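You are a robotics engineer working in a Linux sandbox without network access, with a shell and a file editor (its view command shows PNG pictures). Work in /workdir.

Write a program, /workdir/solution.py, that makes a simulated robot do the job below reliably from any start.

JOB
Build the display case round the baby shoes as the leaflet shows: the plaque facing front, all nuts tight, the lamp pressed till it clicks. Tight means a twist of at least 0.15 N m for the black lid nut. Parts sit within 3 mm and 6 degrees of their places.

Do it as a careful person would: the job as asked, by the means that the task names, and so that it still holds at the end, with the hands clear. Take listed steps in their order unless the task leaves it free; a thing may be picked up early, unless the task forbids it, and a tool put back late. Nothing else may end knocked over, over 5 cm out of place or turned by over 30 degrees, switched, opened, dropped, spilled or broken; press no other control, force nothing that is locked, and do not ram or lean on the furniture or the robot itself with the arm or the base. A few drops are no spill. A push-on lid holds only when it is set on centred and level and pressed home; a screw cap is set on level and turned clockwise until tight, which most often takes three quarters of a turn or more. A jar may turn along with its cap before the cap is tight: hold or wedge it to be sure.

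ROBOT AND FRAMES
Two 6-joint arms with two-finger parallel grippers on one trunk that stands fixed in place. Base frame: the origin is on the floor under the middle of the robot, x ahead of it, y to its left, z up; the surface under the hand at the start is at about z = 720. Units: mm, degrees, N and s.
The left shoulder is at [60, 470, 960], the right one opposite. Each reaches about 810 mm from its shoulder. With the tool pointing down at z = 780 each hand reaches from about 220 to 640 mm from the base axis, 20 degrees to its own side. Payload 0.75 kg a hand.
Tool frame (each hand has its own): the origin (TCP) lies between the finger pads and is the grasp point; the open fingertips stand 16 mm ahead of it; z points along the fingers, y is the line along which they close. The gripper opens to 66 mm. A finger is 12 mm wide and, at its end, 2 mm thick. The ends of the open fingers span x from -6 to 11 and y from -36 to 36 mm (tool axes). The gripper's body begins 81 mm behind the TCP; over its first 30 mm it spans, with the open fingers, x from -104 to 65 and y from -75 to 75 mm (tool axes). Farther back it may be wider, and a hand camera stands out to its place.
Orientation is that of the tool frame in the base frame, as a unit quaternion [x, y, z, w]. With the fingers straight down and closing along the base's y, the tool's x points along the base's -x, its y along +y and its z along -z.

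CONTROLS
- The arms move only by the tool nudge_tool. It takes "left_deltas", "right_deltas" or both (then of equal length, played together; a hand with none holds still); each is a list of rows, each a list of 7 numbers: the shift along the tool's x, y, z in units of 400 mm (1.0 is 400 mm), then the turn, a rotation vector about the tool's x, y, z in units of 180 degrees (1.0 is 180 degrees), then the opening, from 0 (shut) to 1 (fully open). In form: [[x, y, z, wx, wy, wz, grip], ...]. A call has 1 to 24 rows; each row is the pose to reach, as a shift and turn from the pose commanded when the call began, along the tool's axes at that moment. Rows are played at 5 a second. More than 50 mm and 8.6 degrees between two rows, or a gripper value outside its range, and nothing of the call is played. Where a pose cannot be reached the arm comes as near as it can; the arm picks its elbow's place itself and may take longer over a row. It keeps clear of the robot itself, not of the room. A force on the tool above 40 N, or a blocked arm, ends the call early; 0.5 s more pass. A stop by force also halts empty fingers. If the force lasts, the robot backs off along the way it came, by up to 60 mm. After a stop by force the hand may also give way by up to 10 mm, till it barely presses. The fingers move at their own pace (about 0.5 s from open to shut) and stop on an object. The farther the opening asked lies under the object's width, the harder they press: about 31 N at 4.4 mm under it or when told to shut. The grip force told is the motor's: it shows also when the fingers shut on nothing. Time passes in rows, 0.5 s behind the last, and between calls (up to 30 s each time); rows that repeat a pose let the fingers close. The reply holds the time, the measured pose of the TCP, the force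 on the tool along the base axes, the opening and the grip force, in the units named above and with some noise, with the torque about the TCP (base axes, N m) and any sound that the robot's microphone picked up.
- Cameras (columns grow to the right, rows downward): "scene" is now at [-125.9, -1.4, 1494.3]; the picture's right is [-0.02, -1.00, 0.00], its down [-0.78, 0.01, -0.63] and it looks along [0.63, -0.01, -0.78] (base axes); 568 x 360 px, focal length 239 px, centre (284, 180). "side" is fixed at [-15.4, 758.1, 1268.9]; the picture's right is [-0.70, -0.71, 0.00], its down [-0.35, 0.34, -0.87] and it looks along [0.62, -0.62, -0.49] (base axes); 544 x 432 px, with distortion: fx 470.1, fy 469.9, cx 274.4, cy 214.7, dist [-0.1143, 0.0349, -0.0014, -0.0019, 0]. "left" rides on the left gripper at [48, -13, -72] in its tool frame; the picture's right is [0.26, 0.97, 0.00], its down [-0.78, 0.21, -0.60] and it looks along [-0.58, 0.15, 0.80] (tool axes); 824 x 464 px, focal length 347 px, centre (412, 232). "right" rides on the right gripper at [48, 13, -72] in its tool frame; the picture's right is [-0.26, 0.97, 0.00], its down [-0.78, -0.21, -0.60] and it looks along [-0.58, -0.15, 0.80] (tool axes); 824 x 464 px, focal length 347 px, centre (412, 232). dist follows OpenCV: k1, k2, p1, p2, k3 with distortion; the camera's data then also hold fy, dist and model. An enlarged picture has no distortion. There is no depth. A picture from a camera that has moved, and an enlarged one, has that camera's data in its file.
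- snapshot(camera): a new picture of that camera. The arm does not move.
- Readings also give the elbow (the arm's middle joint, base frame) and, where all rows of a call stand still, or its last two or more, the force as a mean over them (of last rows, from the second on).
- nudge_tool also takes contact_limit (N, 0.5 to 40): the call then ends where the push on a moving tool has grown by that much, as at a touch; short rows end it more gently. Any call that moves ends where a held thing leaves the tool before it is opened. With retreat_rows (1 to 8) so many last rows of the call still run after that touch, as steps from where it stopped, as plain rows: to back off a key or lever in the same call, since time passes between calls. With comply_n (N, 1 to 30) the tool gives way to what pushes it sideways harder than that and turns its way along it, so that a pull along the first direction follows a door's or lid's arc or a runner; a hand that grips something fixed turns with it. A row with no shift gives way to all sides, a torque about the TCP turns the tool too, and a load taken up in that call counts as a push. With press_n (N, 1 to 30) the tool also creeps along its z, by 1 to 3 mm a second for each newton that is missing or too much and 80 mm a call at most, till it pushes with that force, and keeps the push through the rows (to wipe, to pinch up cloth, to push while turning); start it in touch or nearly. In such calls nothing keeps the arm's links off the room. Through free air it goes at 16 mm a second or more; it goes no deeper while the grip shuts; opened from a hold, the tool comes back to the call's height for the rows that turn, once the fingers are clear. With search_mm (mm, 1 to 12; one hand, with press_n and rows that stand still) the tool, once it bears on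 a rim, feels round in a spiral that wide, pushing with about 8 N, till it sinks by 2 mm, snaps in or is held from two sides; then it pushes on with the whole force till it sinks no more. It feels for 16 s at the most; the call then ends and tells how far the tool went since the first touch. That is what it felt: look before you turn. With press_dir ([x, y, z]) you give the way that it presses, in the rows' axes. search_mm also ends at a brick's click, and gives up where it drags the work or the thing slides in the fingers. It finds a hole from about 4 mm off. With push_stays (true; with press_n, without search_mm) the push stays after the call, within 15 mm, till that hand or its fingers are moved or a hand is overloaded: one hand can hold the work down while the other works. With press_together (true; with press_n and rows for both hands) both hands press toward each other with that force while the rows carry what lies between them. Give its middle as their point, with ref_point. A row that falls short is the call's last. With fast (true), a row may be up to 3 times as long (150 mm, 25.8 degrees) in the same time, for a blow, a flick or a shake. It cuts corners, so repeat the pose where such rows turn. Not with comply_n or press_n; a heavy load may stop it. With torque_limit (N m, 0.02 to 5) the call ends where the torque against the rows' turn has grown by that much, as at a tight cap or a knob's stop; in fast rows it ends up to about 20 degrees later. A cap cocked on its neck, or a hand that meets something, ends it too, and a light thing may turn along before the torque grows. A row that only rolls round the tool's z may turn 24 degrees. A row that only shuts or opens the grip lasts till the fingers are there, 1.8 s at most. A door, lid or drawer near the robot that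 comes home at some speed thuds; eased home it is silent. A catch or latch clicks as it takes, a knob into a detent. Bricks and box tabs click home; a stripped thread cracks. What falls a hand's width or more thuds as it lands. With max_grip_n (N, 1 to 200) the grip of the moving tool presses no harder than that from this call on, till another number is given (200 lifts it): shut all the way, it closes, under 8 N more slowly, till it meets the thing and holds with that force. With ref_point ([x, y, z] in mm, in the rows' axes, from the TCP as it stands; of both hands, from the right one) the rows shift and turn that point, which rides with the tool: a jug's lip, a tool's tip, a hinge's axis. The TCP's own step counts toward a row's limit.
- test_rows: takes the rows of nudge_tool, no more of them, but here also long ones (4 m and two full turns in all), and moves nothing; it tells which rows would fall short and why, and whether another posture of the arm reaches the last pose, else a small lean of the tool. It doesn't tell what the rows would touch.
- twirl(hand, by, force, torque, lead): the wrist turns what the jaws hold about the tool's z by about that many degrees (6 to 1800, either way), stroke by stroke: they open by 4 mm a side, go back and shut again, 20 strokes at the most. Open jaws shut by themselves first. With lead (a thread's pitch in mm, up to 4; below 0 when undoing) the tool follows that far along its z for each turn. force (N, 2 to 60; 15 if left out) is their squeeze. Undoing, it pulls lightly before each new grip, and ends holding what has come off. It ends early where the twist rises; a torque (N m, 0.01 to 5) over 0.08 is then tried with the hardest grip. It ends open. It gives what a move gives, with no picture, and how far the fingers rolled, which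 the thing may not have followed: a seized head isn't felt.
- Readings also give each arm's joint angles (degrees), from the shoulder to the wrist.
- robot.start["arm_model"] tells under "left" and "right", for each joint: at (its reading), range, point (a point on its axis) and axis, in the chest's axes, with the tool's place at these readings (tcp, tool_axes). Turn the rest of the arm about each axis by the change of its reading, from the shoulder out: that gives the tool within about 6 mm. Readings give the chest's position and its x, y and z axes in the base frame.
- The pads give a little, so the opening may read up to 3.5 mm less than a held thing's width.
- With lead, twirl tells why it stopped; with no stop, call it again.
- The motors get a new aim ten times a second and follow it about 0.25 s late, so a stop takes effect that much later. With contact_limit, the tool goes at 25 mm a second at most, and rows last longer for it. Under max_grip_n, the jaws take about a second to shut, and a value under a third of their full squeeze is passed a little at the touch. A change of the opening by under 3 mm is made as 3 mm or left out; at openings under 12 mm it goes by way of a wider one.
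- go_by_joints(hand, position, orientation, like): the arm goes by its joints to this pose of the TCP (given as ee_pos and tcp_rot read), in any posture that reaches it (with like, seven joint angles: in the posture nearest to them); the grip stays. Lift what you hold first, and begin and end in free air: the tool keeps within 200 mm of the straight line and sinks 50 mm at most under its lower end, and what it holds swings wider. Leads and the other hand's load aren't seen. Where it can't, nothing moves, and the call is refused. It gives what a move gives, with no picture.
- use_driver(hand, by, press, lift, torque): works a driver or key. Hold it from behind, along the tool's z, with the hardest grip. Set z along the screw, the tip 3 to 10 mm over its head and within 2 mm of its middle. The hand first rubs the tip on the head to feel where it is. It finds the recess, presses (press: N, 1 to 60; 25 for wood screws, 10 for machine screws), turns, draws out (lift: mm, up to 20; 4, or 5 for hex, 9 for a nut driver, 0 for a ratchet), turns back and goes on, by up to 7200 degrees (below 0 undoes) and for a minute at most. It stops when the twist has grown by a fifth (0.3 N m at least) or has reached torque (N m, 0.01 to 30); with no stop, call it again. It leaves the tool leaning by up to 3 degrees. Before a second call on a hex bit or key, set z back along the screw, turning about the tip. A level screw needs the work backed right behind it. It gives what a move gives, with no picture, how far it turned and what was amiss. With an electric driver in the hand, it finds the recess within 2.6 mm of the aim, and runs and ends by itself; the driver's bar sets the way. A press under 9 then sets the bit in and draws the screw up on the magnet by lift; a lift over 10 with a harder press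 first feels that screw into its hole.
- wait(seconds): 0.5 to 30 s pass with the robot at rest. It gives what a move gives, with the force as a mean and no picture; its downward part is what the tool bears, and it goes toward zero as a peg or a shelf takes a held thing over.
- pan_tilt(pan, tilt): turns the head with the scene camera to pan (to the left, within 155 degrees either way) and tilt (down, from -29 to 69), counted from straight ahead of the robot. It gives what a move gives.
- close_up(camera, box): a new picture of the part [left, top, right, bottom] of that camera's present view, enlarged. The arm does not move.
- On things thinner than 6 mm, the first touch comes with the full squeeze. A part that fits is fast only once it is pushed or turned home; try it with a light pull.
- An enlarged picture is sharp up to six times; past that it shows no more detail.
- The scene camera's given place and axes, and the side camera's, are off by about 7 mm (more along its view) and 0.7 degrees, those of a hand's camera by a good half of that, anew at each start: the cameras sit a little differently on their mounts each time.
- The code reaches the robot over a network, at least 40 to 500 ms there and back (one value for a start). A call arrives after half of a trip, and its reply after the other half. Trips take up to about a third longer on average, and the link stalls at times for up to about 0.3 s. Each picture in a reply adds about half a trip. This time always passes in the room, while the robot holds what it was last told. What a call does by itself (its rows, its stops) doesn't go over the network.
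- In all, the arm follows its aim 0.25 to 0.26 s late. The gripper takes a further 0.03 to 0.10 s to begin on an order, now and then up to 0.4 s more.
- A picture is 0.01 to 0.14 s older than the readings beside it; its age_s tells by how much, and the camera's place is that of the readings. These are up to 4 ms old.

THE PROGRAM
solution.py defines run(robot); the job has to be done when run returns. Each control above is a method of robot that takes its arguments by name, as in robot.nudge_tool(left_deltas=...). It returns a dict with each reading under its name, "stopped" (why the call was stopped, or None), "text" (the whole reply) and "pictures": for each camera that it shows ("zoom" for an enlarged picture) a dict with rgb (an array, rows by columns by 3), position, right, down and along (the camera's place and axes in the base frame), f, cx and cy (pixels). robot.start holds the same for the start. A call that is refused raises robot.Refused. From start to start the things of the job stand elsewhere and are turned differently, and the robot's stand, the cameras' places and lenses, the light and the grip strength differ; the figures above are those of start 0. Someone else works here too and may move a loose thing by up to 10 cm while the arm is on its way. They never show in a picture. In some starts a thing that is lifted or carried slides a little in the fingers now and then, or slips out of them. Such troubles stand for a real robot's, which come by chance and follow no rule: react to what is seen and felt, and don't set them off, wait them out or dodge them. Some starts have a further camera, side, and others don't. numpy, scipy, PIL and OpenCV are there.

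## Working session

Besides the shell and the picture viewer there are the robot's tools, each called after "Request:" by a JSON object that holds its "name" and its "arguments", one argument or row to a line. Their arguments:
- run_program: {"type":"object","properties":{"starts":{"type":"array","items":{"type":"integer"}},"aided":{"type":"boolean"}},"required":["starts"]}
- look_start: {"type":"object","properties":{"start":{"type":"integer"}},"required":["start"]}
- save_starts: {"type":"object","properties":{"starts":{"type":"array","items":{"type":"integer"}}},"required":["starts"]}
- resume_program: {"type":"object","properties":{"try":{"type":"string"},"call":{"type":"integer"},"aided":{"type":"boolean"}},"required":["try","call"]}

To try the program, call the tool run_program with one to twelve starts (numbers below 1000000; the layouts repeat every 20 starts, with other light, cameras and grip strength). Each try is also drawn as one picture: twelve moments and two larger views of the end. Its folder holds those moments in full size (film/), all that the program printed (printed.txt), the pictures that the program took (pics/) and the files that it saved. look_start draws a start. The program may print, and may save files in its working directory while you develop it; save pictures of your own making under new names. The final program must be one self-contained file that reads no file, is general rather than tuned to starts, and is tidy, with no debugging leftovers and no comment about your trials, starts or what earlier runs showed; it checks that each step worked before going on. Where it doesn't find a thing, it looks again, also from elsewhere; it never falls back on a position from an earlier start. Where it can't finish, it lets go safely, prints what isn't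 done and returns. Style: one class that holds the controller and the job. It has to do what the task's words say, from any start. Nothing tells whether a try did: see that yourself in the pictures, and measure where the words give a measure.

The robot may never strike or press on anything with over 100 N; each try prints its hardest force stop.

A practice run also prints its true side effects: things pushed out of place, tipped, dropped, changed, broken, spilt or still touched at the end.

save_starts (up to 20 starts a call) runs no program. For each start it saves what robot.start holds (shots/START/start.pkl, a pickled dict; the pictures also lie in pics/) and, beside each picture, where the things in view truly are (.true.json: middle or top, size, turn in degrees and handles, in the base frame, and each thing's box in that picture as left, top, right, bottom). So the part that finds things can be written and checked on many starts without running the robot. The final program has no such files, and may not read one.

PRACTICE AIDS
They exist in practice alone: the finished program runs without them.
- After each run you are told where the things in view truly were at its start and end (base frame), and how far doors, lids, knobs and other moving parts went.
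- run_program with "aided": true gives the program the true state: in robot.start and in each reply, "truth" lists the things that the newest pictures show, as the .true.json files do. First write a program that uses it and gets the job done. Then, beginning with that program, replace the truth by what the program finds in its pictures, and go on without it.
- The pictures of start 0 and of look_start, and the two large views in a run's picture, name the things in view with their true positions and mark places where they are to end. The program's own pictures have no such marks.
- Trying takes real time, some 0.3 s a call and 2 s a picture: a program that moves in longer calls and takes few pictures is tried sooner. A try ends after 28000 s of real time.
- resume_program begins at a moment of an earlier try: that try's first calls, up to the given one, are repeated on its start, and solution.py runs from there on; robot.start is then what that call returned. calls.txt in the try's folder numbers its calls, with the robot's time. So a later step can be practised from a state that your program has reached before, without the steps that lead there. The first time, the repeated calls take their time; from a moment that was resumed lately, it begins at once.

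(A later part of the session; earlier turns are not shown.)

```bash
cd /workdir && cat src/b_edges.py src/d_views.py
```

```text
# ---------------------------------------------------------------- edge models

# How a thing's colour differs from its surroundings; ANY where that is not known.
ANY, BRIGHT, DARK = np.zeros(3), np.ones(3) / 3 ** 0.5, -np.ones(3) / 3 ** 0.5
REDDISH, YELLOWISH, GREENISH = np.array([[1.2, -1.2, 0.0], [0.8, 0.4, -1.2], [-1.1, 0.2, -0.1]])
# An edge shows wherever one of its faces does, only on the outline, always, or as the outline of tinted glass.
SHARP, SMOOTH, ALWAYS, TINTED = range(4)
# What a clear pane makes of the colour behind it, and the axes (light, red, green) in which such steps are compared.
GLASS_PASSES, GLASS_ADDS = np.array([0.72, 0.79, 0.79]), 22.0
HUES = np.array([[1, 1, 1], [2, -1, -1], [0, 1, -1]]).T / [27, 5.6, 3.5]


def edges(starts, ends, face_a, face_b, tone=ANY, kind=SHARP, crease=BRIGHT, weight=1.0):
    """Rows of: start, end, the two faces' normals, outline tone, tone of face a against b, kind, weight."""
    columns = [np.broadcast_to(np.asarray(c, float), (len(starts), 3))
               for c in (starts, ends, face_a, face_b, tone, crease)]
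    return np.hstack(columns + [np.tile([kind, weight], (len(starts), 1))])


def rectangle(length, width, x=0.0, y=0.0):
    return np.array([[1, 1], [-1, 1], [-1, -1], [1, -1]]) * [length / 2, width / 2] + [x, y]


def circle(radius, x=0.0, y=0.0, sides=24):
    angles = np.arange(sides) * 2 * np.pi / sides
    return np.c_[np.cos(angles), np.sin(angles)] * radius + [x, y]


def loop(outline, z):
    """The corners of an anticlockwise outline, the corners after them, and the sides' outward normals."""
    corners = np.c_[outline, np.full(len(outline), float(z))]
    following = np.roll(corners, -1, 0)
    return corners, following, unit(np.cross(following - corners, Z))


def prism(outline, low, high, tone=ANY, kind=SHARP, weight=1.0, crease=BRIGHT):
    top, top_next, normals = loop(outline, high)
    foot, foot_next, _ = loop(outline, low)
    upright = SMOOTH if len(outline) > 16 else kind
    return np.vstack([edges(top, top_next, Z, normals, tone, kind, crease, weight),
                      edges(foot, foot_next, -Z, normals, tone, kind, ANY, weight),
                      edges(foot, top, normals, np.roll(normals, 1, 0), tone, upright, ANY, weight)])


def rim(outline, z, tone=ANY, weight=1.0):
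    """The upper edge of a hole or recess."""
    corners, following, normals = loop(outline, z)
    return edges(corners, following, Z, -normals, tone, weight=weight)


def border(points, facing, tone, weight=1.0):
    """A line on a surface that faces that way; what lies to the line's left has the tone."""
    points = np.asarray(points, float)
    outward = unit(np.cross(np.diff(points, axis=0), facing))
    return edges(points[:-1], points[1:], facing, unit(facing + 0.01 * outward), tone, SHARP, tone, weight)


def patch(outline, z, tone, weight=1.0):
    """The border of a level patch of colour."""
    corners = loop(outline, z)[0]
    return border(np.vstack([corners, corners[:1]]), Z, tone, weight)


def rounded(points, tone):
    """The outline of a smooth body that is stretched over the points."""
    hull = ConvexHull(points)
    pairs = [(face, other, [k for k in corners if k in hull.simplices[other]])
             for face, corners in enumerate(hull.simplices) for other in hull.neighbors[face] if face < other]
    faces, others, ends = (np.array(column) for column in zip(*pairs))
    return edges(points[ends[:, 0]], points[ends[:, 1]], hull.equations[faces, :3], hull.equations[others, :3], tone, SMOOTH)


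def moved(model, pose):
    """The edge model of a thing that has this pose."""
    rows = model.copy()
    rows[:, :6] = apply(pose, model[:, :6].reshape(-1, 2, 3)).reshape(-1, 6)
    rows[:, 6:12] = (model[:, 6:12].reshape(-1, 2, 3) @ pose[:3, :3].T).reshape(-1, 6)
    return rows


def project(view, points):
    """Pixels of points given in the camera's frame."""
    return points[..., :2] / np.maximum(points[..., 2:], 1.0) * view.f + view.centre


def visible_samples(view, model, pose, solids, spacing, whole=False):
    """Points along the model's visible edges; its pose and the solids are given in the camera's frame.

    With whole, those outside the picture are kept too.
    """
    eye = inverse(pose)[:3, 3]
    middle = (model[:, :3] + model[:, 3:6]) / 2
    front_a = np.sum(unit(eye - middle) * model[:, 6:9], 1) > 0
    front_b = np.sum(unit(eye - middle) * model[:, 9:12], 1) > 0
    kind = model[:, 18]
    shown = (kind == ALWAYS) | (front_a != front_b) | (front_a & (kind == SHARP))
    model, crease = model[shown], (front_a & front_b)[shown]
    ends = apply(pose, model[:, :6].reshape(-1, 2, 3))
    length = np.linalg.norm(np.diff(project(view, ends), axis=1)[:, 0], axis=1)
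    length = np.where(ends[..., 2].min(1) < 10, 800, np.minimum(length, 3000))
    counts = np.maximum(np.round(length / spacing), length > spacing / 4).astype(int)
    index = np.repeat(np.arange(len(model)), counts)
    along = (np.arange(len(index)) - np.repeat(np.cumsum(counts) - counts, counts) + 0.5) / counts[index]
    rows, crease = model[index], crease[index, None]
    direction = unit(rows[:, 3:6] - rows[:, :3])
    points = rows[:, :3] + (rows[:, 3:6] - rows[:, :3]) * along[:, None]
    seen = apply(pose, points)
    pixels = project(view, seen)
    tangents = unit(project(view, apply(pose, points + 0.1 * direction)) - pixels)
    normals = tangents[:, ::-1] * [-1, 1]
    within_a = np.cross(direction, rows[:, 6:9])
    within_a *= -np.sign(np.sum(within_a * rows[:, 9:12], 1, keepdims=True))
    inward = np.where(crease & within_a.any(1, keepdims=True), within_a, -unit(rows[:, 6:9] + rows[:, 9:12]))
    normals *= np.sign(np.sum((project(view, apply(pose, points + 0.1 * inward)) - pixels) * normals, 1, keepdims=True))
    height, width = view.image.shape[:2]
    keep = (seen[:, 2] > 10) & (whole | np.all((pixels > 3) & (pixels < [width - 4, height - 4]), 1))
    keep[keep] = ~hidden(seen[keep], solids)
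    share = np.minimum(length[index] / counts[index] / spacing, 1.0)
    return Record(points=points[keep], pixels=pixels[keep], normals=normals[keep], tinted=rows[keep, 18] == TINTED,
                  tones=np.where(crease, rows[:, 15:18], rows[:, 12:15])[keep], weights=(rows[:, 19] * share)[keep],
                  span=np.minimum(length[index] / counts[index], spacing)[keep])


def tint_steps(profile, slope, width):
    """The profiles' slopes towards the colour that glass would give them, and how well the whole step suits glass."""
    ahead, behind = (profile[:, np.clip(np.arange(profile.shape[1]) + side * width, 0, profile.shape[1] - 1)] for side in (1, -1))
    expected, found = (behind * (GLASS_PASSES - 1) + GLASS_ADDS) @ HUES, (ahead - behind) @ HUES
    return 7 * np.sum(slope @ HUES * unit(expected), 2), np.exp(-np.sum((found - 0.9 * expected) ** 2, 2) / 5)


def edge_candidates(view, samples, reach, faint, keep=4):
    """For each sample the offsets along its normal of the nearby picture edges, and their worth (0 to 1)."""
    stride, blur = 1.0 if reach > 12 else 0.5, max(1.0 if samples.tinted.any() else 0.7, reach / 25)
    offsets = np.arange(-reach - 2, reach + 2.01, stride)
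    tangents = samples.normals[:, ::-1] * [-1, 1] * samples.span[:, None]
    profile, alongs = 0.0, np.linspace(-0.4, 0.4, 9 if samples.tinted.any() else 5)
    for along in alongs:
        grid = (samples.pixels + along * tangents)[:, None] + samples.normals[:, None] * offsets[None, :, None]
        profile = profile + cv2.remap(view.image, grid.astype(np.float32), None, cv2.INTER_LINEAR,
                                      borderMode=cv2.BORDER_REPLICATE).astype(np.float32) / len(alongs)
    profile = cv2.GaussianBlur(profile, (0, 1), blur / stride)
    slope = np.gradient(profile, stride, axis=1)
    signed = np.einsum('ijk,ik->ij', slope, samples.tones)
    strength, suits = np.where(samples.tones.any(1)[:, None], signed, np.linalg.norm(slope, axis=2)), np.ones(signed.shape)
    strength[samples.tinted], suits[samples.tinted] = tint_steps(profile[samples.tinted], slope[samples.tinted], round(2 * blur / stride))
    before, here, after = strength[:, :-2], strength[:, 1:-1], strength[:, 2:]
    peaks = np.where((here > before) & (here >= after), np.maximum(here, 0), 0) * suits[:, 1:-1]
    best = np.argsort(-peaks, 1)[:, :keep]
    before, here, after, peaks = (np.take_along_axis(a, best, 1) for a in (before, here, after, peaks))
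    refined = np.clip(0.5 * (before - after) / np.minimum(before - 2 * here + after, -1e-6), -0.5, 0.5)
    worth = peaks ** 2 / (peaks ** 2 + faint ** 2)
    return offsets[1:-1][best] + refined * stride, worth * np.sqrt(peaks / np.maximum(peaks[:, :1], 1e-6))


def fit_edges(view, model, start, doubt, solids, faint, tries=1500):
    """Lays an edge model onto a picture. start is its expected pose in the camera's frame, doubt that pose's covariance.

    Returns the step from start, its covariance, and how much of the model's visible edges lies on edges of the picture.
    """
    root, random = np.linalg.cholesky(doubt), np.random.default_rng(0)
    x, spread = np.zeros(6), np.eye(6)
    fit = Record(step=np.zeros(6), doubt=doubt, pose=start, match=0.0, support=0.0, shown=0.0)
    size = np.ptp(model[:, :3], axis=0).max() * view.f / max(np.linalg.norm(start[:3, 3]), 100)
    for _ in range(6):
        samples = visible_samples(view, model, fit.pose, solids, np.clip(size / 14, 4, 12))
        if len(samples.points) < 4:
            break
        seen, weights = apply(fit.pose, samples.points), samples.weights
        across = np.c_[samples.normals, -np.sum(samples.normals * seen[:, :2], 1) / seen[:, 2]] * view.f / seen[:, 2:]
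        across = across @ fit.pose[:3, :3]
        slopes = np.c_[across @ fit.pose[:3, :3].T @ start[:3, :3], np.cross(samples.points, across) * DEG] @ root
        sigma = np.sqrt(np.percentile(np.sum(slopes @ spread * slopes, 1), 75))
        reach = float(np.clip(np.ceil(2.5 * sigma), 4, 90))
        offsets, worth = edge_candidates(view, samples, reach, faint, 4 if reach < 20 else 8)

        def agreement(steps, width, some=slice(None)):
            gaps = ((steps @ slopes[some].T)[..., None] - offsets[some]).astype(np.float32)
            return worth[some] * np.exp(gaps ** 2 * np.float32(-0.5 / width ** 2))

        def merit(steps, width, some=slice(None)):
            near = agreement(steps, width, some).max(-1)
            return near @ weights[some] * (weights.sum() / weights[some].sum()) - 0.5 * np.sum((x + steps) ** 2, -1)

        def settle(step, width, last):
            while True:
                for _ in range(3):
                    near = agreement(step, width)
                    near = near / (near.sum(1, keepdims=True) + 0.15) * weights[:, None] / width ** 2
                    information = slopes.T * near.sum(1) @ slopes + np.eye(6)
                    step = np.linalg.solve(information, slopes.T @ np.sum(near * offsets, 1) - x)
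                if width <= last:
                    return step, information
                width = max(last, width * 0.6)

        last, seeds = max(0.7, reach / 20), np.zeros((1, 6))
        if reach > 5:
            draws = random.multivariate_normal(np.zeros(6), spread, tries)
            some = random.permutation(len(slopes))[:100]
            seeds = np.vstack([seeds, draws[np.argsort(-merit(draws, reach / 7, some))[:6]]])
        step, information = max((settle(seed, max(reach / 6, 1.2), last) for seed in seeds), key=lambda s: merit(s[0], last * 1.3))
        x, left = x + step, np.linalg.inv(information)
        support = agreement(step, 1.0).max(1) @ weights
        fit = Record(step=root @ x, doubt=root @ left @ root.T, pose=nudged(start, root @ x), surprise=x @ x,
                     match=support / weights.sum(), support=support, shown=weights.sum())
        if reach <= 5 and np.percentile(np.abs(slopes @ step), 90) < 1.0:
            break
        spread = spread / 12 + left if reach > 14 else left
    return fit


# ---------------------------------------------------------------- pictures

def as_view(picture):
    left, _, right = np.linalg.svd(np.array([picture['right'], picture['down'], picture['along']], float).T)
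    return Record(image=picture['rgb'], f=picture['f'], centre=np.array([picture['cx'], picture['cy']]) - 0.5,
                  pose=frame(picture['position'], left @ right))


def pixels_of(view, points):
    return project(view, apply(inverse(view.pose), points))


def mosaic(whole, tiles):
    """One finer picture, made from a camera's whole view and enlarged parts of it."""
    def lens(view):
        return np.array([[view.f, 0, view.centre[0]], [0, view.f, view.centre[1]], [0, 0, 1]]) @ view.pose[:3, :3].T

    zoom = tiles[0].f / whole.f
    fine = Record(f=tiles[0].f, centre=(whole.centre + 0.5) * zoom - 0.5, pose=whole.pose)
    size = tuple(int(side * zoom) for side in whole.image.shape[1::-1])
    coarse = cv2.warpPerspective(whole.image, lens(fine) @ np.linalg.inv(lens(whole)), size, flags=cv2.INTER_CUBIC)
    fine.image = coarse.copy()
    for tile in tiles:
        warp = lens(fine) @ np.linalg.inv(lens(tile))
        part = cv2.warpPerspective(tile.image, warp, size, flags=cv2.INTER_CUBIC, borderMode=cv2.BORDER_REPLICATE)
        inside = cv2.warpPerspective(np.ones(tile.image.shape[:2], np.uint8), warp, size, flags=cv2.INTER_NEAREST) > 0
        fine.image[inside] = np.clip(part[inside] * (coarse[inside].mean(0) / part[inside].mean(0)), 0, 255)
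    return fine


def edge_map(view, scale):
    """The view shrunk by this scale, with the direction of each pixel's colour slope in place of its colour."""
    small = cv2.resize(view.image, None, fx=scale, fy=scale, interpolation=cv2.INTER_AREA)
    small = cv2.GaussianBlur(np.log(small.astype(np.float32) + 20), (0, 0), 0.8)
    slopes = np.dstack([cv2.Sobel(small, cv2.CV_32F, *order, scale=1 / 8) for order in ((1, 0), (0, 1))])
    slopes /= np.sqrt(np.sum(slopes ** 2, 2, keepdims=True) + 0.04 ** 2)
    return Record(image=slopes, f=view.f * scale, centre=(view.centre + 0.5) * scale - 0.5, pose=view.pose)


def likely_poses(view, model, grain, area, height, yaws, count, taken=NOTHING):
    """Upright poses at which the model's edges meet the picture's, best first.

    They lie within area (least and greatest x and y), but not where the solids taken stand.
    """
    low, high = np.array(area, float)
    distance = np.linalg.norm(np.r_[(low + high) / 2, height] - view.pose[:3, 3])
    slopes = edge_map(view, min(1.0, distance / view.f / grain * 1.5))
    to_camera, limit = inverse(view.pose), np.array(slopes.image.shape[1::-1]) - 1
    cells = np.ceil((high - low) / (distance / 3)).astype(int)
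    size = (high - low) / cells
    offsets = np.array(np.meshgrid(*[np.arange(-side / 2, side / 2, grain) for side in size], [0.0])).reshape(3, -1).T
    moves = (offsets @ to_camera[:3, :3].T).astype(np.float32)
    extent = np.ptp(model[:, :3], axis=0).max() * slopes.f / distance
    random, found = np.random.default_rng(0), []
    for cell in np.ndindex(*cells):
        middle, free = low + size * (np.array(cell) + 0.5), np.ones(len(moves), bool)
        for corner, sides in zip(taken[:, 0, :2], taken[:, 1:3, :2] - taken[:, :1, :2]):
            shares = (middle + offsets[:, :2] - corner) @ np.linalg.pinv(sides)
            free &= np.any((shares < 0) | (shares > 1), 1)
        for yaw in yaws:
            pose = shift(*middle, height) @ spin(Z, yaw)
            samples = visible_samples(slopes, model, to_camera @ pose, NOTHING, max(extent / 20, 1.5), whole=True)
            tones = np.where(samples.tones.any(1, keepdims=True), unit(samples.tones), BRIGHT)
            wanted = (samples.normals[:, :, None] * tones[:, None]).reshape(-1, 6).astype(np.float32)
            points = apply(to_camera @ pose, samples.points).astype(np.float32)
            chosen, order = np.flatnonzero(free), random.permutation(len(points))
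            for some, keep in ((order[:14], len(moves) // 25 + 1), (order, 10 * count)):
                pixels = np.clip(np.rint(project(slopes, points[some] + moves[chosen, None])), 0, limit).astype(int)
                answer = np.einsum('ijk,jk->ij', slopes.image[pixels[..., 1], pixels[..., 0]], wanted[some])
                answer = np.where(samples.tones[some].any(1), answer, np.abs(answer) - 0.1)
                score = answer @ samples.weights[some] / max(samples.weights[some].sum(), 1e-6)
                best = np.argsort(-score)[:keep]
                chosen, score = chosen[best], score[best]
            found.append(np.c_[score, middle + offsets[chosen, :2], np.full(len(score), yaw)])
    found, poses = np.vstack(found), []
    while len(poses) < count and len(found):
        _, x, y, yaw = found[found[:, 0].argmax()]
        poses.append(shift(x, y, height) @ spin(Z, yaw))
        found = found[np.hypot(found[:, 1] - x, found[:, 2] - y) > 4 * grain]
    return poses
```

```bash
cd /workdir && ls runs/021_start262/pics | sed -n '1,400p' | grep png | awk 'NR>=28 && NR<=62' | tr '\n' ' '; grep -nE "SETBACK|slip|PLAN|found plaque" runs/020_start221/log.txt | cut -c1-160 | head -20
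```

```text
067_zoom.png 068_left.png 072_right.png 075_right.png 081_right.png 083_zoom.png 084_right.png 087_zoom.png 088_right.png 1004_right.png 1009_right.png 1014_right.png 1019_zoom.png 1020_right.png 1023_right.png 1026_right.png 102_zoom.png 1033_right.png 1038_zoom.png 1039_right.png 103_right.png 1042_left.png 1044_left.png 1049_left.png 1051_zoom.png 1052_left.png 1054_zoom.png 1055_left.png 1064_zoom.png 1065_left.png 1067_left.png 1069_left.png 1076_left.png 107_right.png 1082_left.png 13:[11 t6] found plaque [   0.4 -364.7  -22.1] scene 0.66 77.39
42:[52 t119] PLAN shoe [32. 26. -3.] right tilt 0.0 hold [ 0.  0. 14.] cost 0.6  
66:[78 t158] PLAN shoe [-32.  26.  -3.] right tilt 0.0 hold [ 0.  0. 14.] cost 1.64  
90:[103 t192] PLAN plaque [-36. -71.  -8.] right tilt -15.0 hold [-10.    0.   22.5] cost 0.63  
97:[113 t210] SETBACK the plaque slipped out of the fingers
113:[173 t359] SETBACK no plaque is found within reach
129:[232 t505] SETBACK no plaque is found within reach
145:[291 t645] SETBACK no plaque is found within reach
161:[350 t784] SETBACK no plaque is found within reach
177:[409 t927] SETBACK no plaque is found within reach
193:[468 t1075] SETBACK no plaque is found within reach
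209:[527 t1222] SETBACK no plaque is found within reach
211:[528 t1226] PLAN cube [ 28. -71.  -8.] right tilt -10.0 hold [ 0.  0. 18.] cost 0.9  
232:[554 t1260] PLAN post [  70.  -105.    -5.2] right tilt 0.0 hold [ 0.  0. 55.] cost 0.12  
264:[591 t1312] PLAN post [ 70.  105.   -5.2] right tilt -15.0 hold [ 0.   0.  56.5] cost 0.73  
301:[628 t1361] PLAN post [ -70.  -105.    -5.2] right tilt -10.0 hold [ 0.  0. 56.] cost 0.4  
346:[666 t1414] PLAN post [-70.  105.   -5.2] right tilt -25.0 hold [ 0.   0.  57.3] cost 1.41  
389:[704 t1468] PLAN green panel [70.  0.  0.] right tilt 0.0 hold [ 0.  0. 57.] cost 0.2  
525:[770 t1541] PLAN short pane [  0. 105.   0.] right tilt 0.0 hold [ 0.  0. 57.] cost 0.33  
699:[837 t1620] PLAN short pane [   0. -105.    0.] right tilt 0.0 hold [ 0.  0. 57.] cost 0.2  
```

```bash
cd /workdir && python3 dev/sheet.py /tmp/a.jpg runs/021_start262 88 90 95 111 -c 2 -s 1; ls runs/020_start221/ov | awk 'NR>=40 && NR<=75' | tr '\n' ' '; sed -n '90,100p' runs/020_start221/log.txt | cut -c1-250; sed -n '104,116p' runs/020_start221/calls.txt | cut -c1-200
```

```text
0135.jpg 0137.jpg 0139.jpg 0145.jpg 0147.jpg 0156.jpg 0163.jpg 0165.jpg 0167.jpg 0184.jpg 0186.jpg 0188.jpg 0190.jpg 0192.jpg 0194.jpg 0196.jpg 0198.jpg 0204.jpg 0206.jpg 0215.jpg 0222.jpg 0224.jpg 0226.jpg 0243.jpg 0245.jpg 0247.jpg 0249.jpg 0251.jpg 0253.jpg 0255.jpg 0257.jpg 0263.jpg 0265.jpg 0274.jpg 0281.jpg 0283.jpg [103 t192] PLAN plaque [-36. -71.  -8.] right tilt -15.0 hold [-10.    0.   22.5] cost 0.63  
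[105 t198]      see right base ok m0.50 n19 [-0.1  0.9  1.5  0.2  0.   0. ] sd [1.6 0.9 0.8 0.2 0.2 0.2]
[105 t198]      see right plaque ok m0.77 n64 [ 0.8  0.2 -1.7  0.   0.3 -0.4] sd [0.3 0.1 0.8 0.2 0.5 0.2]
[107 t200]      see right plaque ok m0.76 n64 [ 0.1  0.1 -1.8 -0.3  0.1 -0.1] sd [0.2 0.1 0.7 0.2 0.5 0.2]
[110 t205]   closed off [-0.7 -0.4 -1.   0.3 -0.1 -0.2] gap 2.9 force 25.7
[112 t207]      see right plaque ok m0.87 n36 [-0.   0.4 -2.7 -0.6  1.6 -0. ] sd [0.3 0.1 0.9 0.2 0.6 0.3]
[113 t210]    CALL nudge_tool {} stopped stopped in row 7 (right hand): the held thing left the tool; the commanded pose is now the measured one stopped in row 7 (right hand): the held thing left the tool; the commanded pose is now the measured one
[113 t210] SETBACK the plaque slipped out of the fingers
[123 t217]      see scene base ok m0.83 n183 [ 0.5 -0.1 -0.7  0.   0.1  0. ] sd [0.3 0.1 0.4 0.1 0.1 0. ]
[125 t231]      see right base ok m0.69 n134 [ 0.1 -0.1 -0.4  0.   0.   0. ] sd [0.2 0.1 0.3 0.1 0.1 0.1]
[127 t235]      see right base ok m0.75 n125 [-0.  -0.4 -0.2 -0.   0.1  0. ] sd [0.1 0.1 0.2 0.1 0.1 0.1]
104 197.8 s nudge_tool
105 198.2 s snapshot
106 200.2 s nudge_tool
107 200.6 s snapshot
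108 202.3 s nudge_tool
109 203.6 s nudge_tool
110 205.1 s nudge_tool
111 206.9 s nudge_tool
112 207.3 s snapshot
113 210.3 s nudge_tool
114 212.0 s nudge_tool
115 213.1 s go_by_joints
116 216.9 s nudge_tool
```

View /tmp/a.jpg

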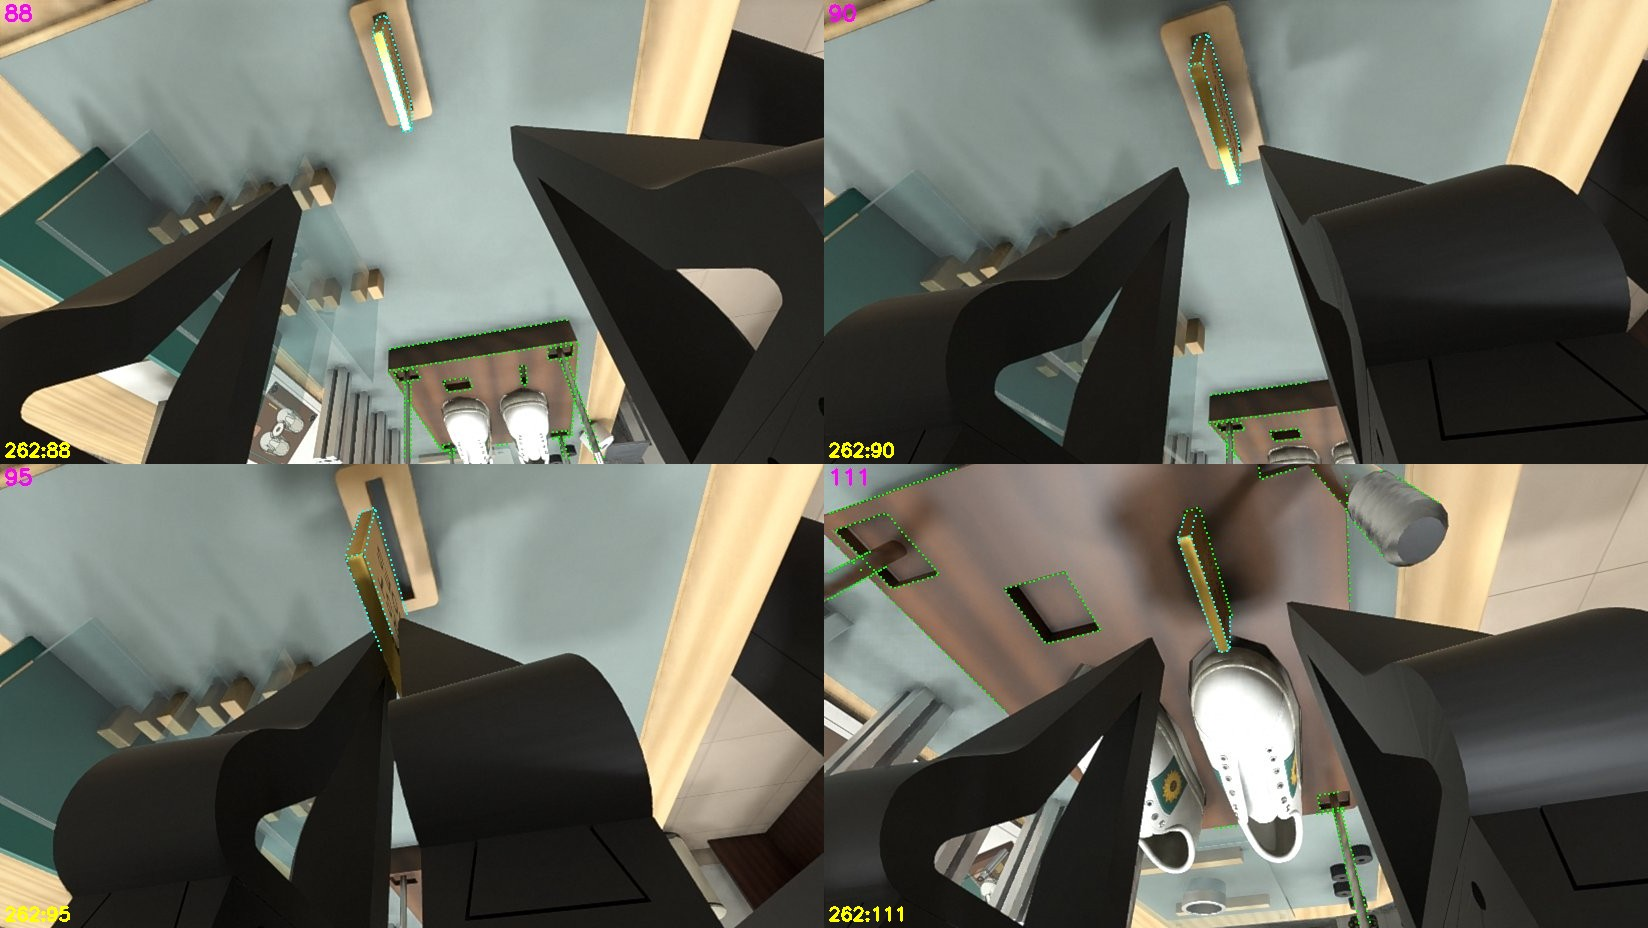

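```bash
cd /workdir && cat dev/replay.py; python3 - <<'E'
import cv2,glob,os,numpy as np,json
fs=sorted(glob.glob('runs/020_start221/pics/*.png'),key=lambda f:int(os.path.basename(f).split('_')[0]))
print([os.path.basename(f) for f in fs[45:90]])
E
```

```text
import glob,pickle,collections,sys,json,os
exec(compile(''.join(open(f).read() for f in sorted(glob.glob('/workdir/src/[a-e]_*.py'))),'sol','exec'))
np.set_printoptions(precision=1,suppress=True,linewidth=200)
KINDS={k.name:k for k in (BASE,SHOE,POST,LID,MAT,SHORT_PANE,LONG_PANE,PANEL,PLAQUE,CUBE,NUT,LAMP)}
def kept(pat):
    for d in sorted(glob.glob(f'/workdir/runs/{pat}')):
        if os.path.exists(d+'/kept.pkl'):
            for k in pickle.load(open(d+'/kept.pkl','rb')): k['dir']=d; yield k
@functools.cache
def pics(d):
    calls=[int(l.split()[0]) for l in open(d+'/calls.txt') if l.split()[-1] in('snapshot','close_up')]
    files=sorted((f for f in glob.glob(d+'/pics/*.png') if not os.path.basename(f).startswith('000')),key=lambda f:int(os.path.basename(f).split('_')[0]))
    return dict(zip(calls,files))
def view_of(k):
    return Record(image=np.ascontiguousarray(cv2.imread(pics(k['dir'])[k['n']])[...,::-1]),f=k['f'],centre=k['centre'])
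['111_right.png', '113_zoom.png', '114_right.png', '125_zoom.png', '126_right.png', '128_right.png', '130_right.png', '136_right.png', '142_scene.png', '143_zoom.png', '144_zoom.png', '145_zoom.png', '146_zoom.png', '147_zoom.png', '148_zoom.png', '151_right.png', '153_right.png', '155_right.png', '158_right.png', '160_right.png', '162_right.png', '165_right.png', '167_right.png', '171_right.png', '174_left.png', '176_left.png', '180_right.png', '183_right.png', '187_left.png', '192_right.png', '195_left.png', '198_left.png', '200_left.png', '202_left.png', '204_left.png', '207_left.png', '210_scene.png', '211_zoom.png', '212_zoom.png', '213_zoom.png', '214_zoom.png', '215_zoom.png', '216_zoom.png', '218_right.png', '220_right.png']
```

```bash
cd /workdir && python3 dev/sheet.py /tmp/a.jpg runs/020_start221 123 135 137 139 -c 2 -s 1; ls runs/020_start221/film; tail -30 runs/020_start221/printed.txt | cut -c1-200
```

```text
00_0s.png
01_107s.png
02_213s.png
03_485s.png
04_767s.png
05_1082s.png
06_1482s.png
07_2033s.png
08_2498s.png
09_2952s.png
10_3012s.png
11_3091s.png
Setback: the plaque slipped out of the fingers.
Setback: no plaque is found within reach.
Setback: no plaque is found within reach.
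Setback: no plaque is found within reach.
Setback: no plaque is found within reach.
Setback: no plaque is found within reach.
Setback: no plaque is found within reach.
Setback: no plaque is found within reach.
FAIL plaque no plaque is found within reach
Setback: the nut is not where it was.
Setback: no lamp is found within reach.
Setback: no lamp is found within reach.
Setback: no lamp is found within reach.
Setback: no lamp is found within reach.
Setback: no lamp is found within reach.
Setback: no lamp is found within reach.
Setback: no lamp is found within reach.
Setback: no lamp is found within reach.
FAIL lamp no lamp is found within reach
Giving up: no lamp is found within reach.
Not done: plaque, lamp.Traceback (most recent call last):
  File "/workdir/dev/sheet.py", line 12, in <module>
    if raw or not os.path.exists(f): f=sorted(glob.glob(f'{d}/pics/{int(t):03d}_*.png')+glob.glob(f'{d}/pics/{int(t):04d}_*.png'))[0]
                                       ~~~~~~~~~~~~~~~~~~~~~~~~~~~~~~~~~~~~~~~~~~~~~~~~~~~~~~~~~~~~~~~~~~~~~~~~~~~~~~~~~~~~~~~~~~~^^^
IndexError: list index out of range
```

```bash
cd /workdir && python3 - <<'E'
import cv2,numpy as np
d='runs/020_start221/pics/'
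ims=[cv2.imread(d+f) for f in ('143_zoom.png','144_zoom.png','145_zoom.png','146_zoom.png','147_zoom.png','148_zoom.png')]
print([i.shape for i in ims])
h,w=ims[0].shape[:2]
ims=[cv2.resize(i,(w,h)) for i in ims]
cv2.imwrite('/tmp/a.jpg',np.vstack([np.hstack(ims[0::2]),np.hstack(ims[1::2])]))
E
```

```text
[(360, 568, 3), (360, 568, 3), (360, 568, 3), (360, 568, 3), (360, 568, 3), (360, 568, 3)]
```

View /tmp/a.jpg

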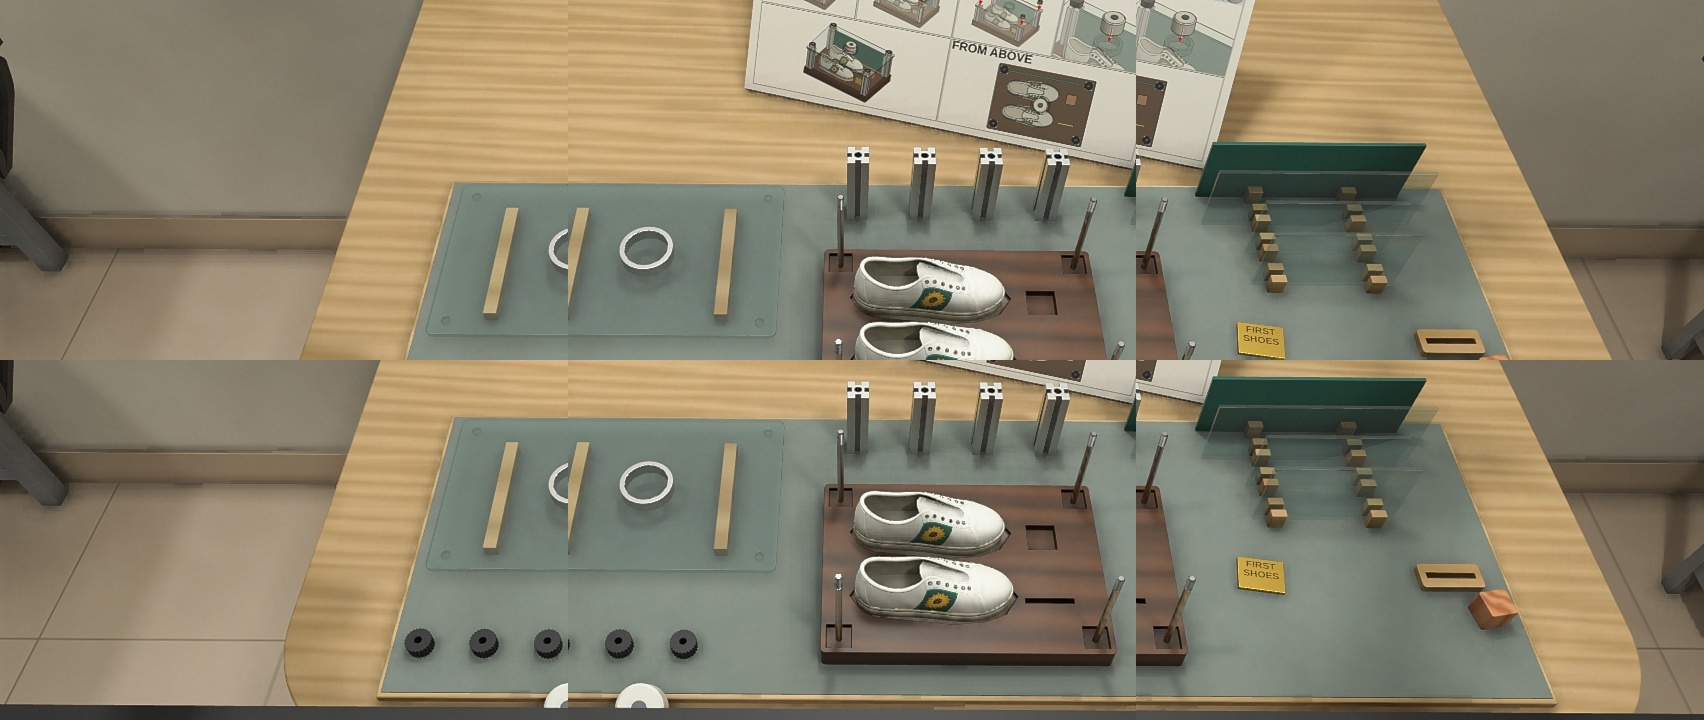

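```bash
cd /workdir && grep -E "SETBACK" runs/01[4-9]*/log.txt runs/02*/log.txt | grep -E "not where|slipped|gone from|missed" | sed 's/runs\///; s/\/log.txt//' | cut -c1-120; for f in runs/01[7]*/log.txt runs/02*/log.txt; do grep -B2 "SETBACK.*slipped" $f | grep -E "CALL|closed|see" | sed "s|^|$f |" | cut -c1-190; done
```

```text
017_start201:[805 t956] SETBACK the nut is not where it was
017_start201:[952 t1191] SETBACK the lamp is not where it was
017_start203:[187 t264] SETBACK the post slipped out of the fingers
017_start203:[988 t1359] SETBACK the nut is not where it was
017_start203:[1001 t1373] SETBACK the nut is not where it was
017_start203:[1016 t1390] SETBACK the nut is not where it was
017_start203:[1156 t1642] SETBACK the nut is not where it was
017_start205:[1008 t1107] SETBACK the nut is not where it was
017_start207:[829 t834] SETBACK the fingers missed the nut
017_start207:[926 t1006] SETBACK the fingers missed the nut
017_start207:[962 t1066] SETBACK the fingers missed the nut
017_start207:[972 t1077] SETBACK the fingers missed the nut
017_start207:[981 t1086] SETBACK the fingers missed the nut
017_start207:[991 t1096] SETBACK the fingers missed the nut
017_start207:[1135 t1330] SETBACK the fingers missed the nut
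017_start207:[1143 t1339] SETBACK the fingers missed the nut
017_start207:[1163 t1374] SETBACK the fingers missed the nut
017_start207:[1173 t1384] SETBACK the fingers missed the nut
017_start207:[1195 t1420] SETBACK the fingers missed the nut
017_start218:[194 t252] SETBACK the post slipped out of the fingers
017_start218:[1651 t1646] SETBACK the fingers missed the nut
017_start218:[1675 t1691] SETBACK the fingers missed the nut
017_start218:[1686 t1703] SETBACK the fingers missed the nut
017_start218:[1696 t1714] SETBACK the fingers missed the nut
017_start218:[1707 t1725] SETBACK the fingers missed the nut
017_start218:[1719 t1737] SETBACK the fingers missed the nut
020_start221:[113 t210] SETBACK the plaque slipped out of the fingers
020_start221:[1338 t2546] SETBACK the nut is not where it was
020_start227:[615 t620] SETBACK the nut is not where it was
020_start227:[673 t719] SETBACK the nut is not where it was
020_start227:[729 t813] SETBACK the nut is not where it was
020_start227:[786 t909] SETBACK the nut is not where it was
020_start227:[845 t1015] SETBACK the nut is not where it was
020_start227:[901 t1108] SETBACK the nut is not where it was
020_start227:[959 t1202] SETBACK the nut is not where it was
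020_start227:[1015 t1288] SETBACK the nut is not where it was
020_start238:[769 t986] SETBACK the fingers missed the nut
020_start238:[1613 t2188] SETBACK the nut is not where it was
020_start238:[1676 t2324] SETBACK the nut is not where it was
020_start238:[2333 t3241] SETBACK the nut is not where it was
020_start238:[2515 t3571] SETBACK the nut is not where it was
020_start240:[75 t143] SETBACK the shoe is not where it was
020_start243:[397 t492] SETBACK the short pane slipped out of the fingers
020_start243:[409 t507] SETBACK the short pane is not where it was
020_start243:[460 t603] SETBACK the fingers missed the short pane
020_start243:[469 t618] SETBACK the fingers missed the short pane
020_start243:[477 t626] SETBACK the fingers missed the short pane
020_start243:[485 t635] SETBACK the fingers missed the short pane
020_start243:[494 t645] SETBACK the fingers missed the short pane
020_start243:[502 t654] SETBACK the fingers missed the short pane
021_start264:[472 t778] SETBACK the post is not where it was
021_start267:[1064 t1784] SETBACK the lamp is not where it was
021_start272:[307 t400] SETBACK the post is not where it was
021_start274:[691 t837] SETBACK the nut is not where it was
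021_start279:[36 t67] SETBACK the shoe is not where it was
021_start279:[53 t88] SETBACK the shoe slipped out of the fingers
runs/017_start203/log.txt [186 t262]   closed off [ 0.2 -0.3 -0.7  0.   0.   0. ] gap 19.4 force 25.5
runs/017_start203/log.txt [187 t264]    CALL nudge_tool {} stopped stopped in row 5 (left hand): the held thing left the tool; the commanded pose is now the measured one left joints allow a 
runs/017_start218/log.txt [193 t250]   closed off [ 1.3  1.  -1.3 -0.2  0.1 -0.1] gap 19.4 force 24.6
runs/017_start218/log.txt [194 t252]    CALL nudge_tool {} stopped stopped in row 5 (left hand): the held thing left the tool; the commanded pose is now the measured one left joints allow a 
runs/020_start221/log.txt [112 t207]      see right plaque ok m0.87 n36 [-0.   0.4 -2.7 -0.6  1.6 -0. ] sd [0.3 0.1 0.9 0.2 0.6 0.3]
runs/020_start221/log.txt [113 t210]    CALL nudge_tool {} stopped stopped in row 7 (right hand): the held thing left the tool; the commanded pose is now the measured one stopped in row 7 (r
runs/020_start243/log.txt [396 t489]   closed off [ 0.3  0.5 -0.6 -0.3 -0.1  0.1] gap 3.0 force 32.7
runs/020_start243/log.txt [397 t492]    CALL nudge_tool {} stopped stopped in row 5 (right hand): the held thing left the tool; the commanded pose is now the measured one stopped in row 5 (r
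runs/021_start279/log.txt [52 t86]   closed off [-1.2 -0.7 -0.3  0.  -0.1  0.1] gap 45.5 force 32.8 [0. 0. 0.]
runs/021_start279/log.txt [53 t88]    CALL nudge_tool {} stopped stopped in row 5 (right hand): the held thing left the tool; the commanded pose is now the measured one stopped in row 5 (rig
```

```bash
cd /workdir && cp -r src /tmp/src_021 && cat dev/sub.py && cat dev/test_plan.py && cat dev/fake.py | head -80 && ls dev
```

```text
def sub(f,a,b,n=1):
    f='/workdir/'+f; s=open(f).read(); assert a in s,(f,a); open(f,'w').write(s.replace(a,b) if n==0 else s.replace(a,b,n))
def cut(f,a,b,new):
    f='/workdir/'+f; s=open(f).read(); i=s.index(a); j=len(s) if b is None else s.index(b,i+1); open(f,'w').write(s[:i]+new+s[j:])
import sys,time,glob,pickle
src=''.join(open(f).read() for f in sorted(glob.glob('/workdir/src/[a-h]_*.py'))); exec(compile(src,'sol','exec'))
np.set_printoptions(precision=1,suppress=True,linewidth=200)
start=pickle.load(open('/workdir/shots/0/start.pkl','rb'))
def world(dx,dy):
    j=DisplayCase(Record(start=start)); o=shift(dx,dy)
    def add(k,x,y,z,yaw=-90): t=node(None,o@shift(x,y,z)@spin(Z,yaw),kind=k,known=True,askew=False); j.things.append(t); return t
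    j.base=add(BASE,500,100,750,0); j.mat=add(MAT,533.5,100,730,0)
    for x in(425,503): add(SHOE,x,-135,730)
    add(PLAQUE,498,-265,730); add(CUBE,548,-289,730,20)
    for y in(10,70,130,190): add(POST,645,y,730)
    for k,x in((SHORT_PANE,563),(SHORT_PANE,598),(LONG_PANE,633),(PANEL,668)): add(k,x,-170,730)
    add(LID,578,380,742,0)
    for y in(333,386,439,492): add(NUT,428,y,730)
    add(LAMP,420,270,730)
    j.lost=[]; j.stands=[apply(where(t),t.kind.stand_solids) for t in j.things]
    return j
if __name__=='__main__':
  for dx,dy in eval(sys.argv[1]) if sys.argv[1:] else [(0,0),(-50,0),(-50,-50),(-50,-100),(-50,-150),(-100,0),(-100,-50),(-100,-100),(-100,-150),(-100,-200),(-150,-50),(-150,-100),(-150,-200)]:
    j=world(dx,dy); t0=time.time(); out=[]
    def nm(arm,g,k): return f"{arm.name[0]}{np.degrees(np.arcsin(g[2,0]))*-1:+.0f}{'d' if k is POST and abs(g[0,1]*g[1,1])>.3 else ''}"+(f"@{apply(g,PAD)[0]:.0f}" if abs(apply(g,PAD)[0])>1 else '')
    for step in j.steps:
        for spot in step:
          while True:
            ts=[t for t in j.things if t.kind is spot.kind and t.parent is None]; p=j.plan(ts,spot)
            if not p: out.append(spot.kind.name+':XXXX'); ts[0].parent,ts[0].pose=j.base,spot.seats[0]; spot.thing=ts[0]; break
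            out.append(f"{spot.kind.name[:4]}:{nm(p.arm,p.grasp,spot.kind)}{'>'+nm(p.passing.arm,p.passing.grasp,spot.kind) if p.passing else ''}/{p.cost:.0f}")
            if p.spot is spot:
                p.thing.parent,p.thing.pose=j.base,p.seat; spot.thing=p.thing
                if spot.kind is NUT: q=j.turning_plan(spot); out.append('T:XXXX' if q is None else f"T{q.arm.name[0]}{np.degrees(np.arccos(-q.grasps[0][2,2])):.0f}x{len(q.grasps)-1}")
                break
            p.thing.pose=where(j.base)@p.seat; out.append('RELAY')
    print((dx,dy),round(time.time()-t0,1),' '.join(out))
"""Smoke test without the simulator: ideal arm, no pictures."""
import sys,pickle,os
os.makedirs('/tmp/fake',exist_ok=True); os.chdir('/tmp/fake')
exec(compile(open('/workdir/solution.py').read(),'/workdir/solution.py','exec'))
W=open('/workdir/dev/test_plan.py').read(); start=pickle.load(open('/workdir/shots/0/start.pkl','rb'))
class Fake:
    Refused=ValueError
    def __init__(s):
        s.start=start; s.cmd={h:frame(start[h+'_ee_pos'],Rotation.from_quat(start[h+'_tcp_rot']).as_matrix()) for h in('left','right')}; s.gap=dict(left=66,right=66); s.t=0; s.prev={}
    def rep(s):
        r=dict(time_s=s.t,stopped=None,text='')
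        for h,T in s.cmd.items():
            sh=np.array([60,470 if h=='left' else -470,960.]); q=backward(sh,T); T=forward(sh,q+sag(q))
            r.update({h+'_ee_pos':T[:3,3],h+'_tcp_rot':Rotation.from_matrix(T[:3,:3]).as_quat(),h+'_finger_gap':s.gap[h],h+'_grip_force':0,h+'_force':[0,0,0],h+'_torque':[0,0,0]})
        return r
    def nudge_tool(s,**k):
        old=dict(s.cmd)
        for h in s.cmd:
            rows=k.get(h+'_deltas')
            if rows:
                assert len(rows)<=24; last=s.cmd[h]
                for r in rows:
                    T=nudged(s.cmd[h],np.array(r[:6])*[400,400,400,180,180,180]); d=step_between(last,T); last=T
                    assert np.linalg.norm(d[:3])<=50 and np.linalg.norm(d[3:])<=8.6 and 0<=r[6]<=1,d
                s.cmd[h]=last; s.gap[h]=r[6]*66 or s.job.want; s.t+=.2*len(rows)+.8
        r=s.rep()
        if 'torque_limit' in k:
            s.n=getattr(s,'n',0)+1
            if k['torque_limit']>.5: r['left_torque']=r['right_torque']=[0,0,.3]
            elif s.n%4==3: r['stopped']='the torque grew'
        if min(s.gap.values())==0 or len(k.get('left_deltas',k.get('right_deltas')))==3: r['text']='heard: snap'
        return r
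    def go_by_joints(s,hand,position,orientation): s.cmd[hand]=frame(position,Rotation.from_quat(orientation).as_matrix()); s.t+=2; return s.rep()
    def twirl(s,**k): return s.rep()
    def wait(s,**k): return s.rep()
    def snapshot(s,camera): return dict(stopped=None,text='',pictures={camera:start['pictures'][camera]})
    def close_up(s,camera,box): return dict(stopped=None,text='',pictures={'zoom':start['pictures'][camera]})
dx,dy=map(int,sys.argv[1:3])
def survey(j):
    for a in j.arms: j.park(a)
    DC=DisplayCase; g=dict(globals(),DisplayCase=lambda r:j); exec(W[W.index('def world'):W.index('if __name__')],g); g['world'](dx,dy); j.lost=[]; j.area=np.array([[200,-500],[700,600.]])
    j.head=j.admit(node(None,as_view(start['pictures']['scene']).pose,name='scene',lens=as_view(start['pictures']['scene'])),np.ones(6))
    for t in j.things: j.admit(t,np.ones(6))
Dev.survey=survey
_f=fit_edges
def fit_edges(view,model,start,doubt,solids,faint,tries=0):
    Dev.used=model; return Record(step=np.zeros(6),doubt=doubt*.5,pose=start,match=.9,support=50,shown=50,surprise=0)
_c=Dev.squeeze
def co(s,arm,sort): s.want=sort.width; fake.job=s; return _c(s,arm,sort)
Dev.squeeze=co
fake=Fake(); run(fake); os.system('grep -v " see " log.txt | cut -c1-200 | tail -%s'%(sys.argv[3] if len(sys.argv)>3 else 30))
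ck.py
ctl.py
fake.py
hops.py
log.py
mv.py
ovw.py
r1.py
r2.py
r3.py
replay.py
sheet.py
showfit.py
stiff.py
strokes.py
sub.py
test_plan.py
test_survey.py
test_survey2.py
thr.py
```

```bash
cd /workdir && cat dev/test_survey2.py dev/ck.py dev/ovw.py; cat runs/021_start262/pics/004_zoom.json 2>/dev/null | head -30; ls runs/021_start262/pics | head -30 | tr '\n' ' '
```

```text
import sys,time,glob,pickle
sys.path.insert(0,'/workdir/dev'); sys.path.insert(0,'/workdir')
from ovw import pic,overview_files
src=''.join(open(f).read() for f in sorted(glob.glob('/workdir/src/[a-h]_*.py'))); exec(compile(src,'sol','exec'))
np.set_printoptions(precision=1,suppress=True,linewidth=200)
start=pickle.load(open('/workdir/shots/0/start.pkl','rb'))
class T(DisplayCase):
    def note(self,*a): pass
    def overview(self):
        v=self.v; self.head=self.admit(node(None,v.pose,name='scene',view=v),[7,7,10,.7,.7,.7]); v.camera=self.head
        for a in self.arms:
            a.joints=backward(a.shoulder,shift(300,520*a.side,1020)@DOWN)
            for s,ax,q in zip(a.seats,JOINT_AXES,a.joints): s.turn=spin(ax,q)
        return v
    def believe(self,fit): self.m=getattr(self,'m',[])+[round(float(fit.match),2)]; super().believe(fit)
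NOM={'shoe':[(-75,-235),(3,-235)],'plaque':[(-2,-365)],'post':[(145,y) for y in(-90,-30,30,90)],'short pane':[(63,-270),(98,-270)],'long pane':[(133,-270)],'green panel':[(168,-270)],'lid':[(78,280)]}
ims=[]
for d in sum([sorted(glob.glob('/workdir/runs/'+a)) for a in sys.argv[1:]],[]):
    V=[as_view(pic(f)) for f in overview_files(d)]; v=mosaic(V[0],V[1:]); j=T(Record(start=start)); j.v=v; t=time.time(); j.survey()
    print(d[-12:],round(time.time()-t,1),'lost',[t.kind.name for t in j.lost],j.m)
    for th in j.things[2:]:
        c=apply(inverse(where(j.base)),where(th)[:3,3])
        if th.kind.name in NOM:
            e=min(np.linalg.norm(c[:2]-n) for n in NOM[th.kind.name])
            if e>3: print('    ',th.kind.name,c,round(e,1))
    im=np.ascontiguousarray(v.image[...,::-1]); to=inverse(where(j.head))
    for th in j.things:
        for u in visible_samples(v,th.kind.model,to@where(th),NOTHING,3).pixels.round().astype(int): im[u[1],u[0]]=(0,0,255)
    v.pose=where(j.head); u=pixels_of(v,apply(where(j.mat),[[-220,520,0],[-220,-520,0],[170,0,90]])).astype(int); cv2.imwrite(f'/tmp/sv{d[-3:]}.png',im[max(0,u[2,1]):u[0,1],max(0,u[0,0]):u[1,0]])
"""load a checkpoint offline: from ck import *; j=load('017_start220',136)"""
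import glob,pickle,sys,os
exec(compile(''.join(open(f).read() for f in sorted(glob.glob('/workdir/src/[a-z]_*.py')) if not f.endswith('z_run.py')),'sol','exec'))
np.set_printoptions(precision=1,suppress=True,linewidth=200)
def load(run,n):
    j=DisplayCase(Record(start=pickle.load(open('/workdir/shots/0/start.pkl','rb')))); j.note=lambda *a:None
    class U(pickle.Unpickler):
        def persistent_load(_,k): return globals()[k]
    d,th,_=U(open(f'/workdir/runs/{run}/ck{n}.pkl','rb')).load(); vars(j).update(d)
    for st,t in zip(j.steps,th):
        for p,x in zip(st,t): p.thing,p.done,p.rest=x
    for t in j.things+j.lost: vars(t).setdefault('known',True); vars(t).setdefault('askew',False)
    return j
"""Rebuilds the first overview of a try from its pictures."""
import json,glob,os,cv2,numpy as np
def pic(f):
    j=json.load(open(f[:-4]+'.json')); j['rgb']=np.ascontiguousarray(cv2.imread(f)[...,::-1]); return j
def overview_files(d):
    fs=sorted(glob.glob(d+'/pics/*.png'),key=lambda f:int(os.path.basename(f).split('_')[0])); fs=[f for f in fs if not os.path.basename(f).startswith('000')]
    out=[fs[0]]
    for f in fs[1:]:
        if 'zoom' not in f: break
        out.append(f)
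    return out
000_left.json 000_left.png 000_right.json 000_right.png 000_scene.json 000_scene.png 000_side.json 000_side.png 002_scene.json 002_scene.png 005_scene.json 005_scene.png 006_zoom.json 006_zoom.png 007_zoom.json 007_zoom.png 008_zoom.json 008_zoom.png 009_zoom.json 009_zoom.png 010_zoom.json 010_zoom.png 011_zoom.json 011_zoom.png 014_left.json 014_left.png 016_left.json 016_left.png 019_left.json 019_left.png 
```

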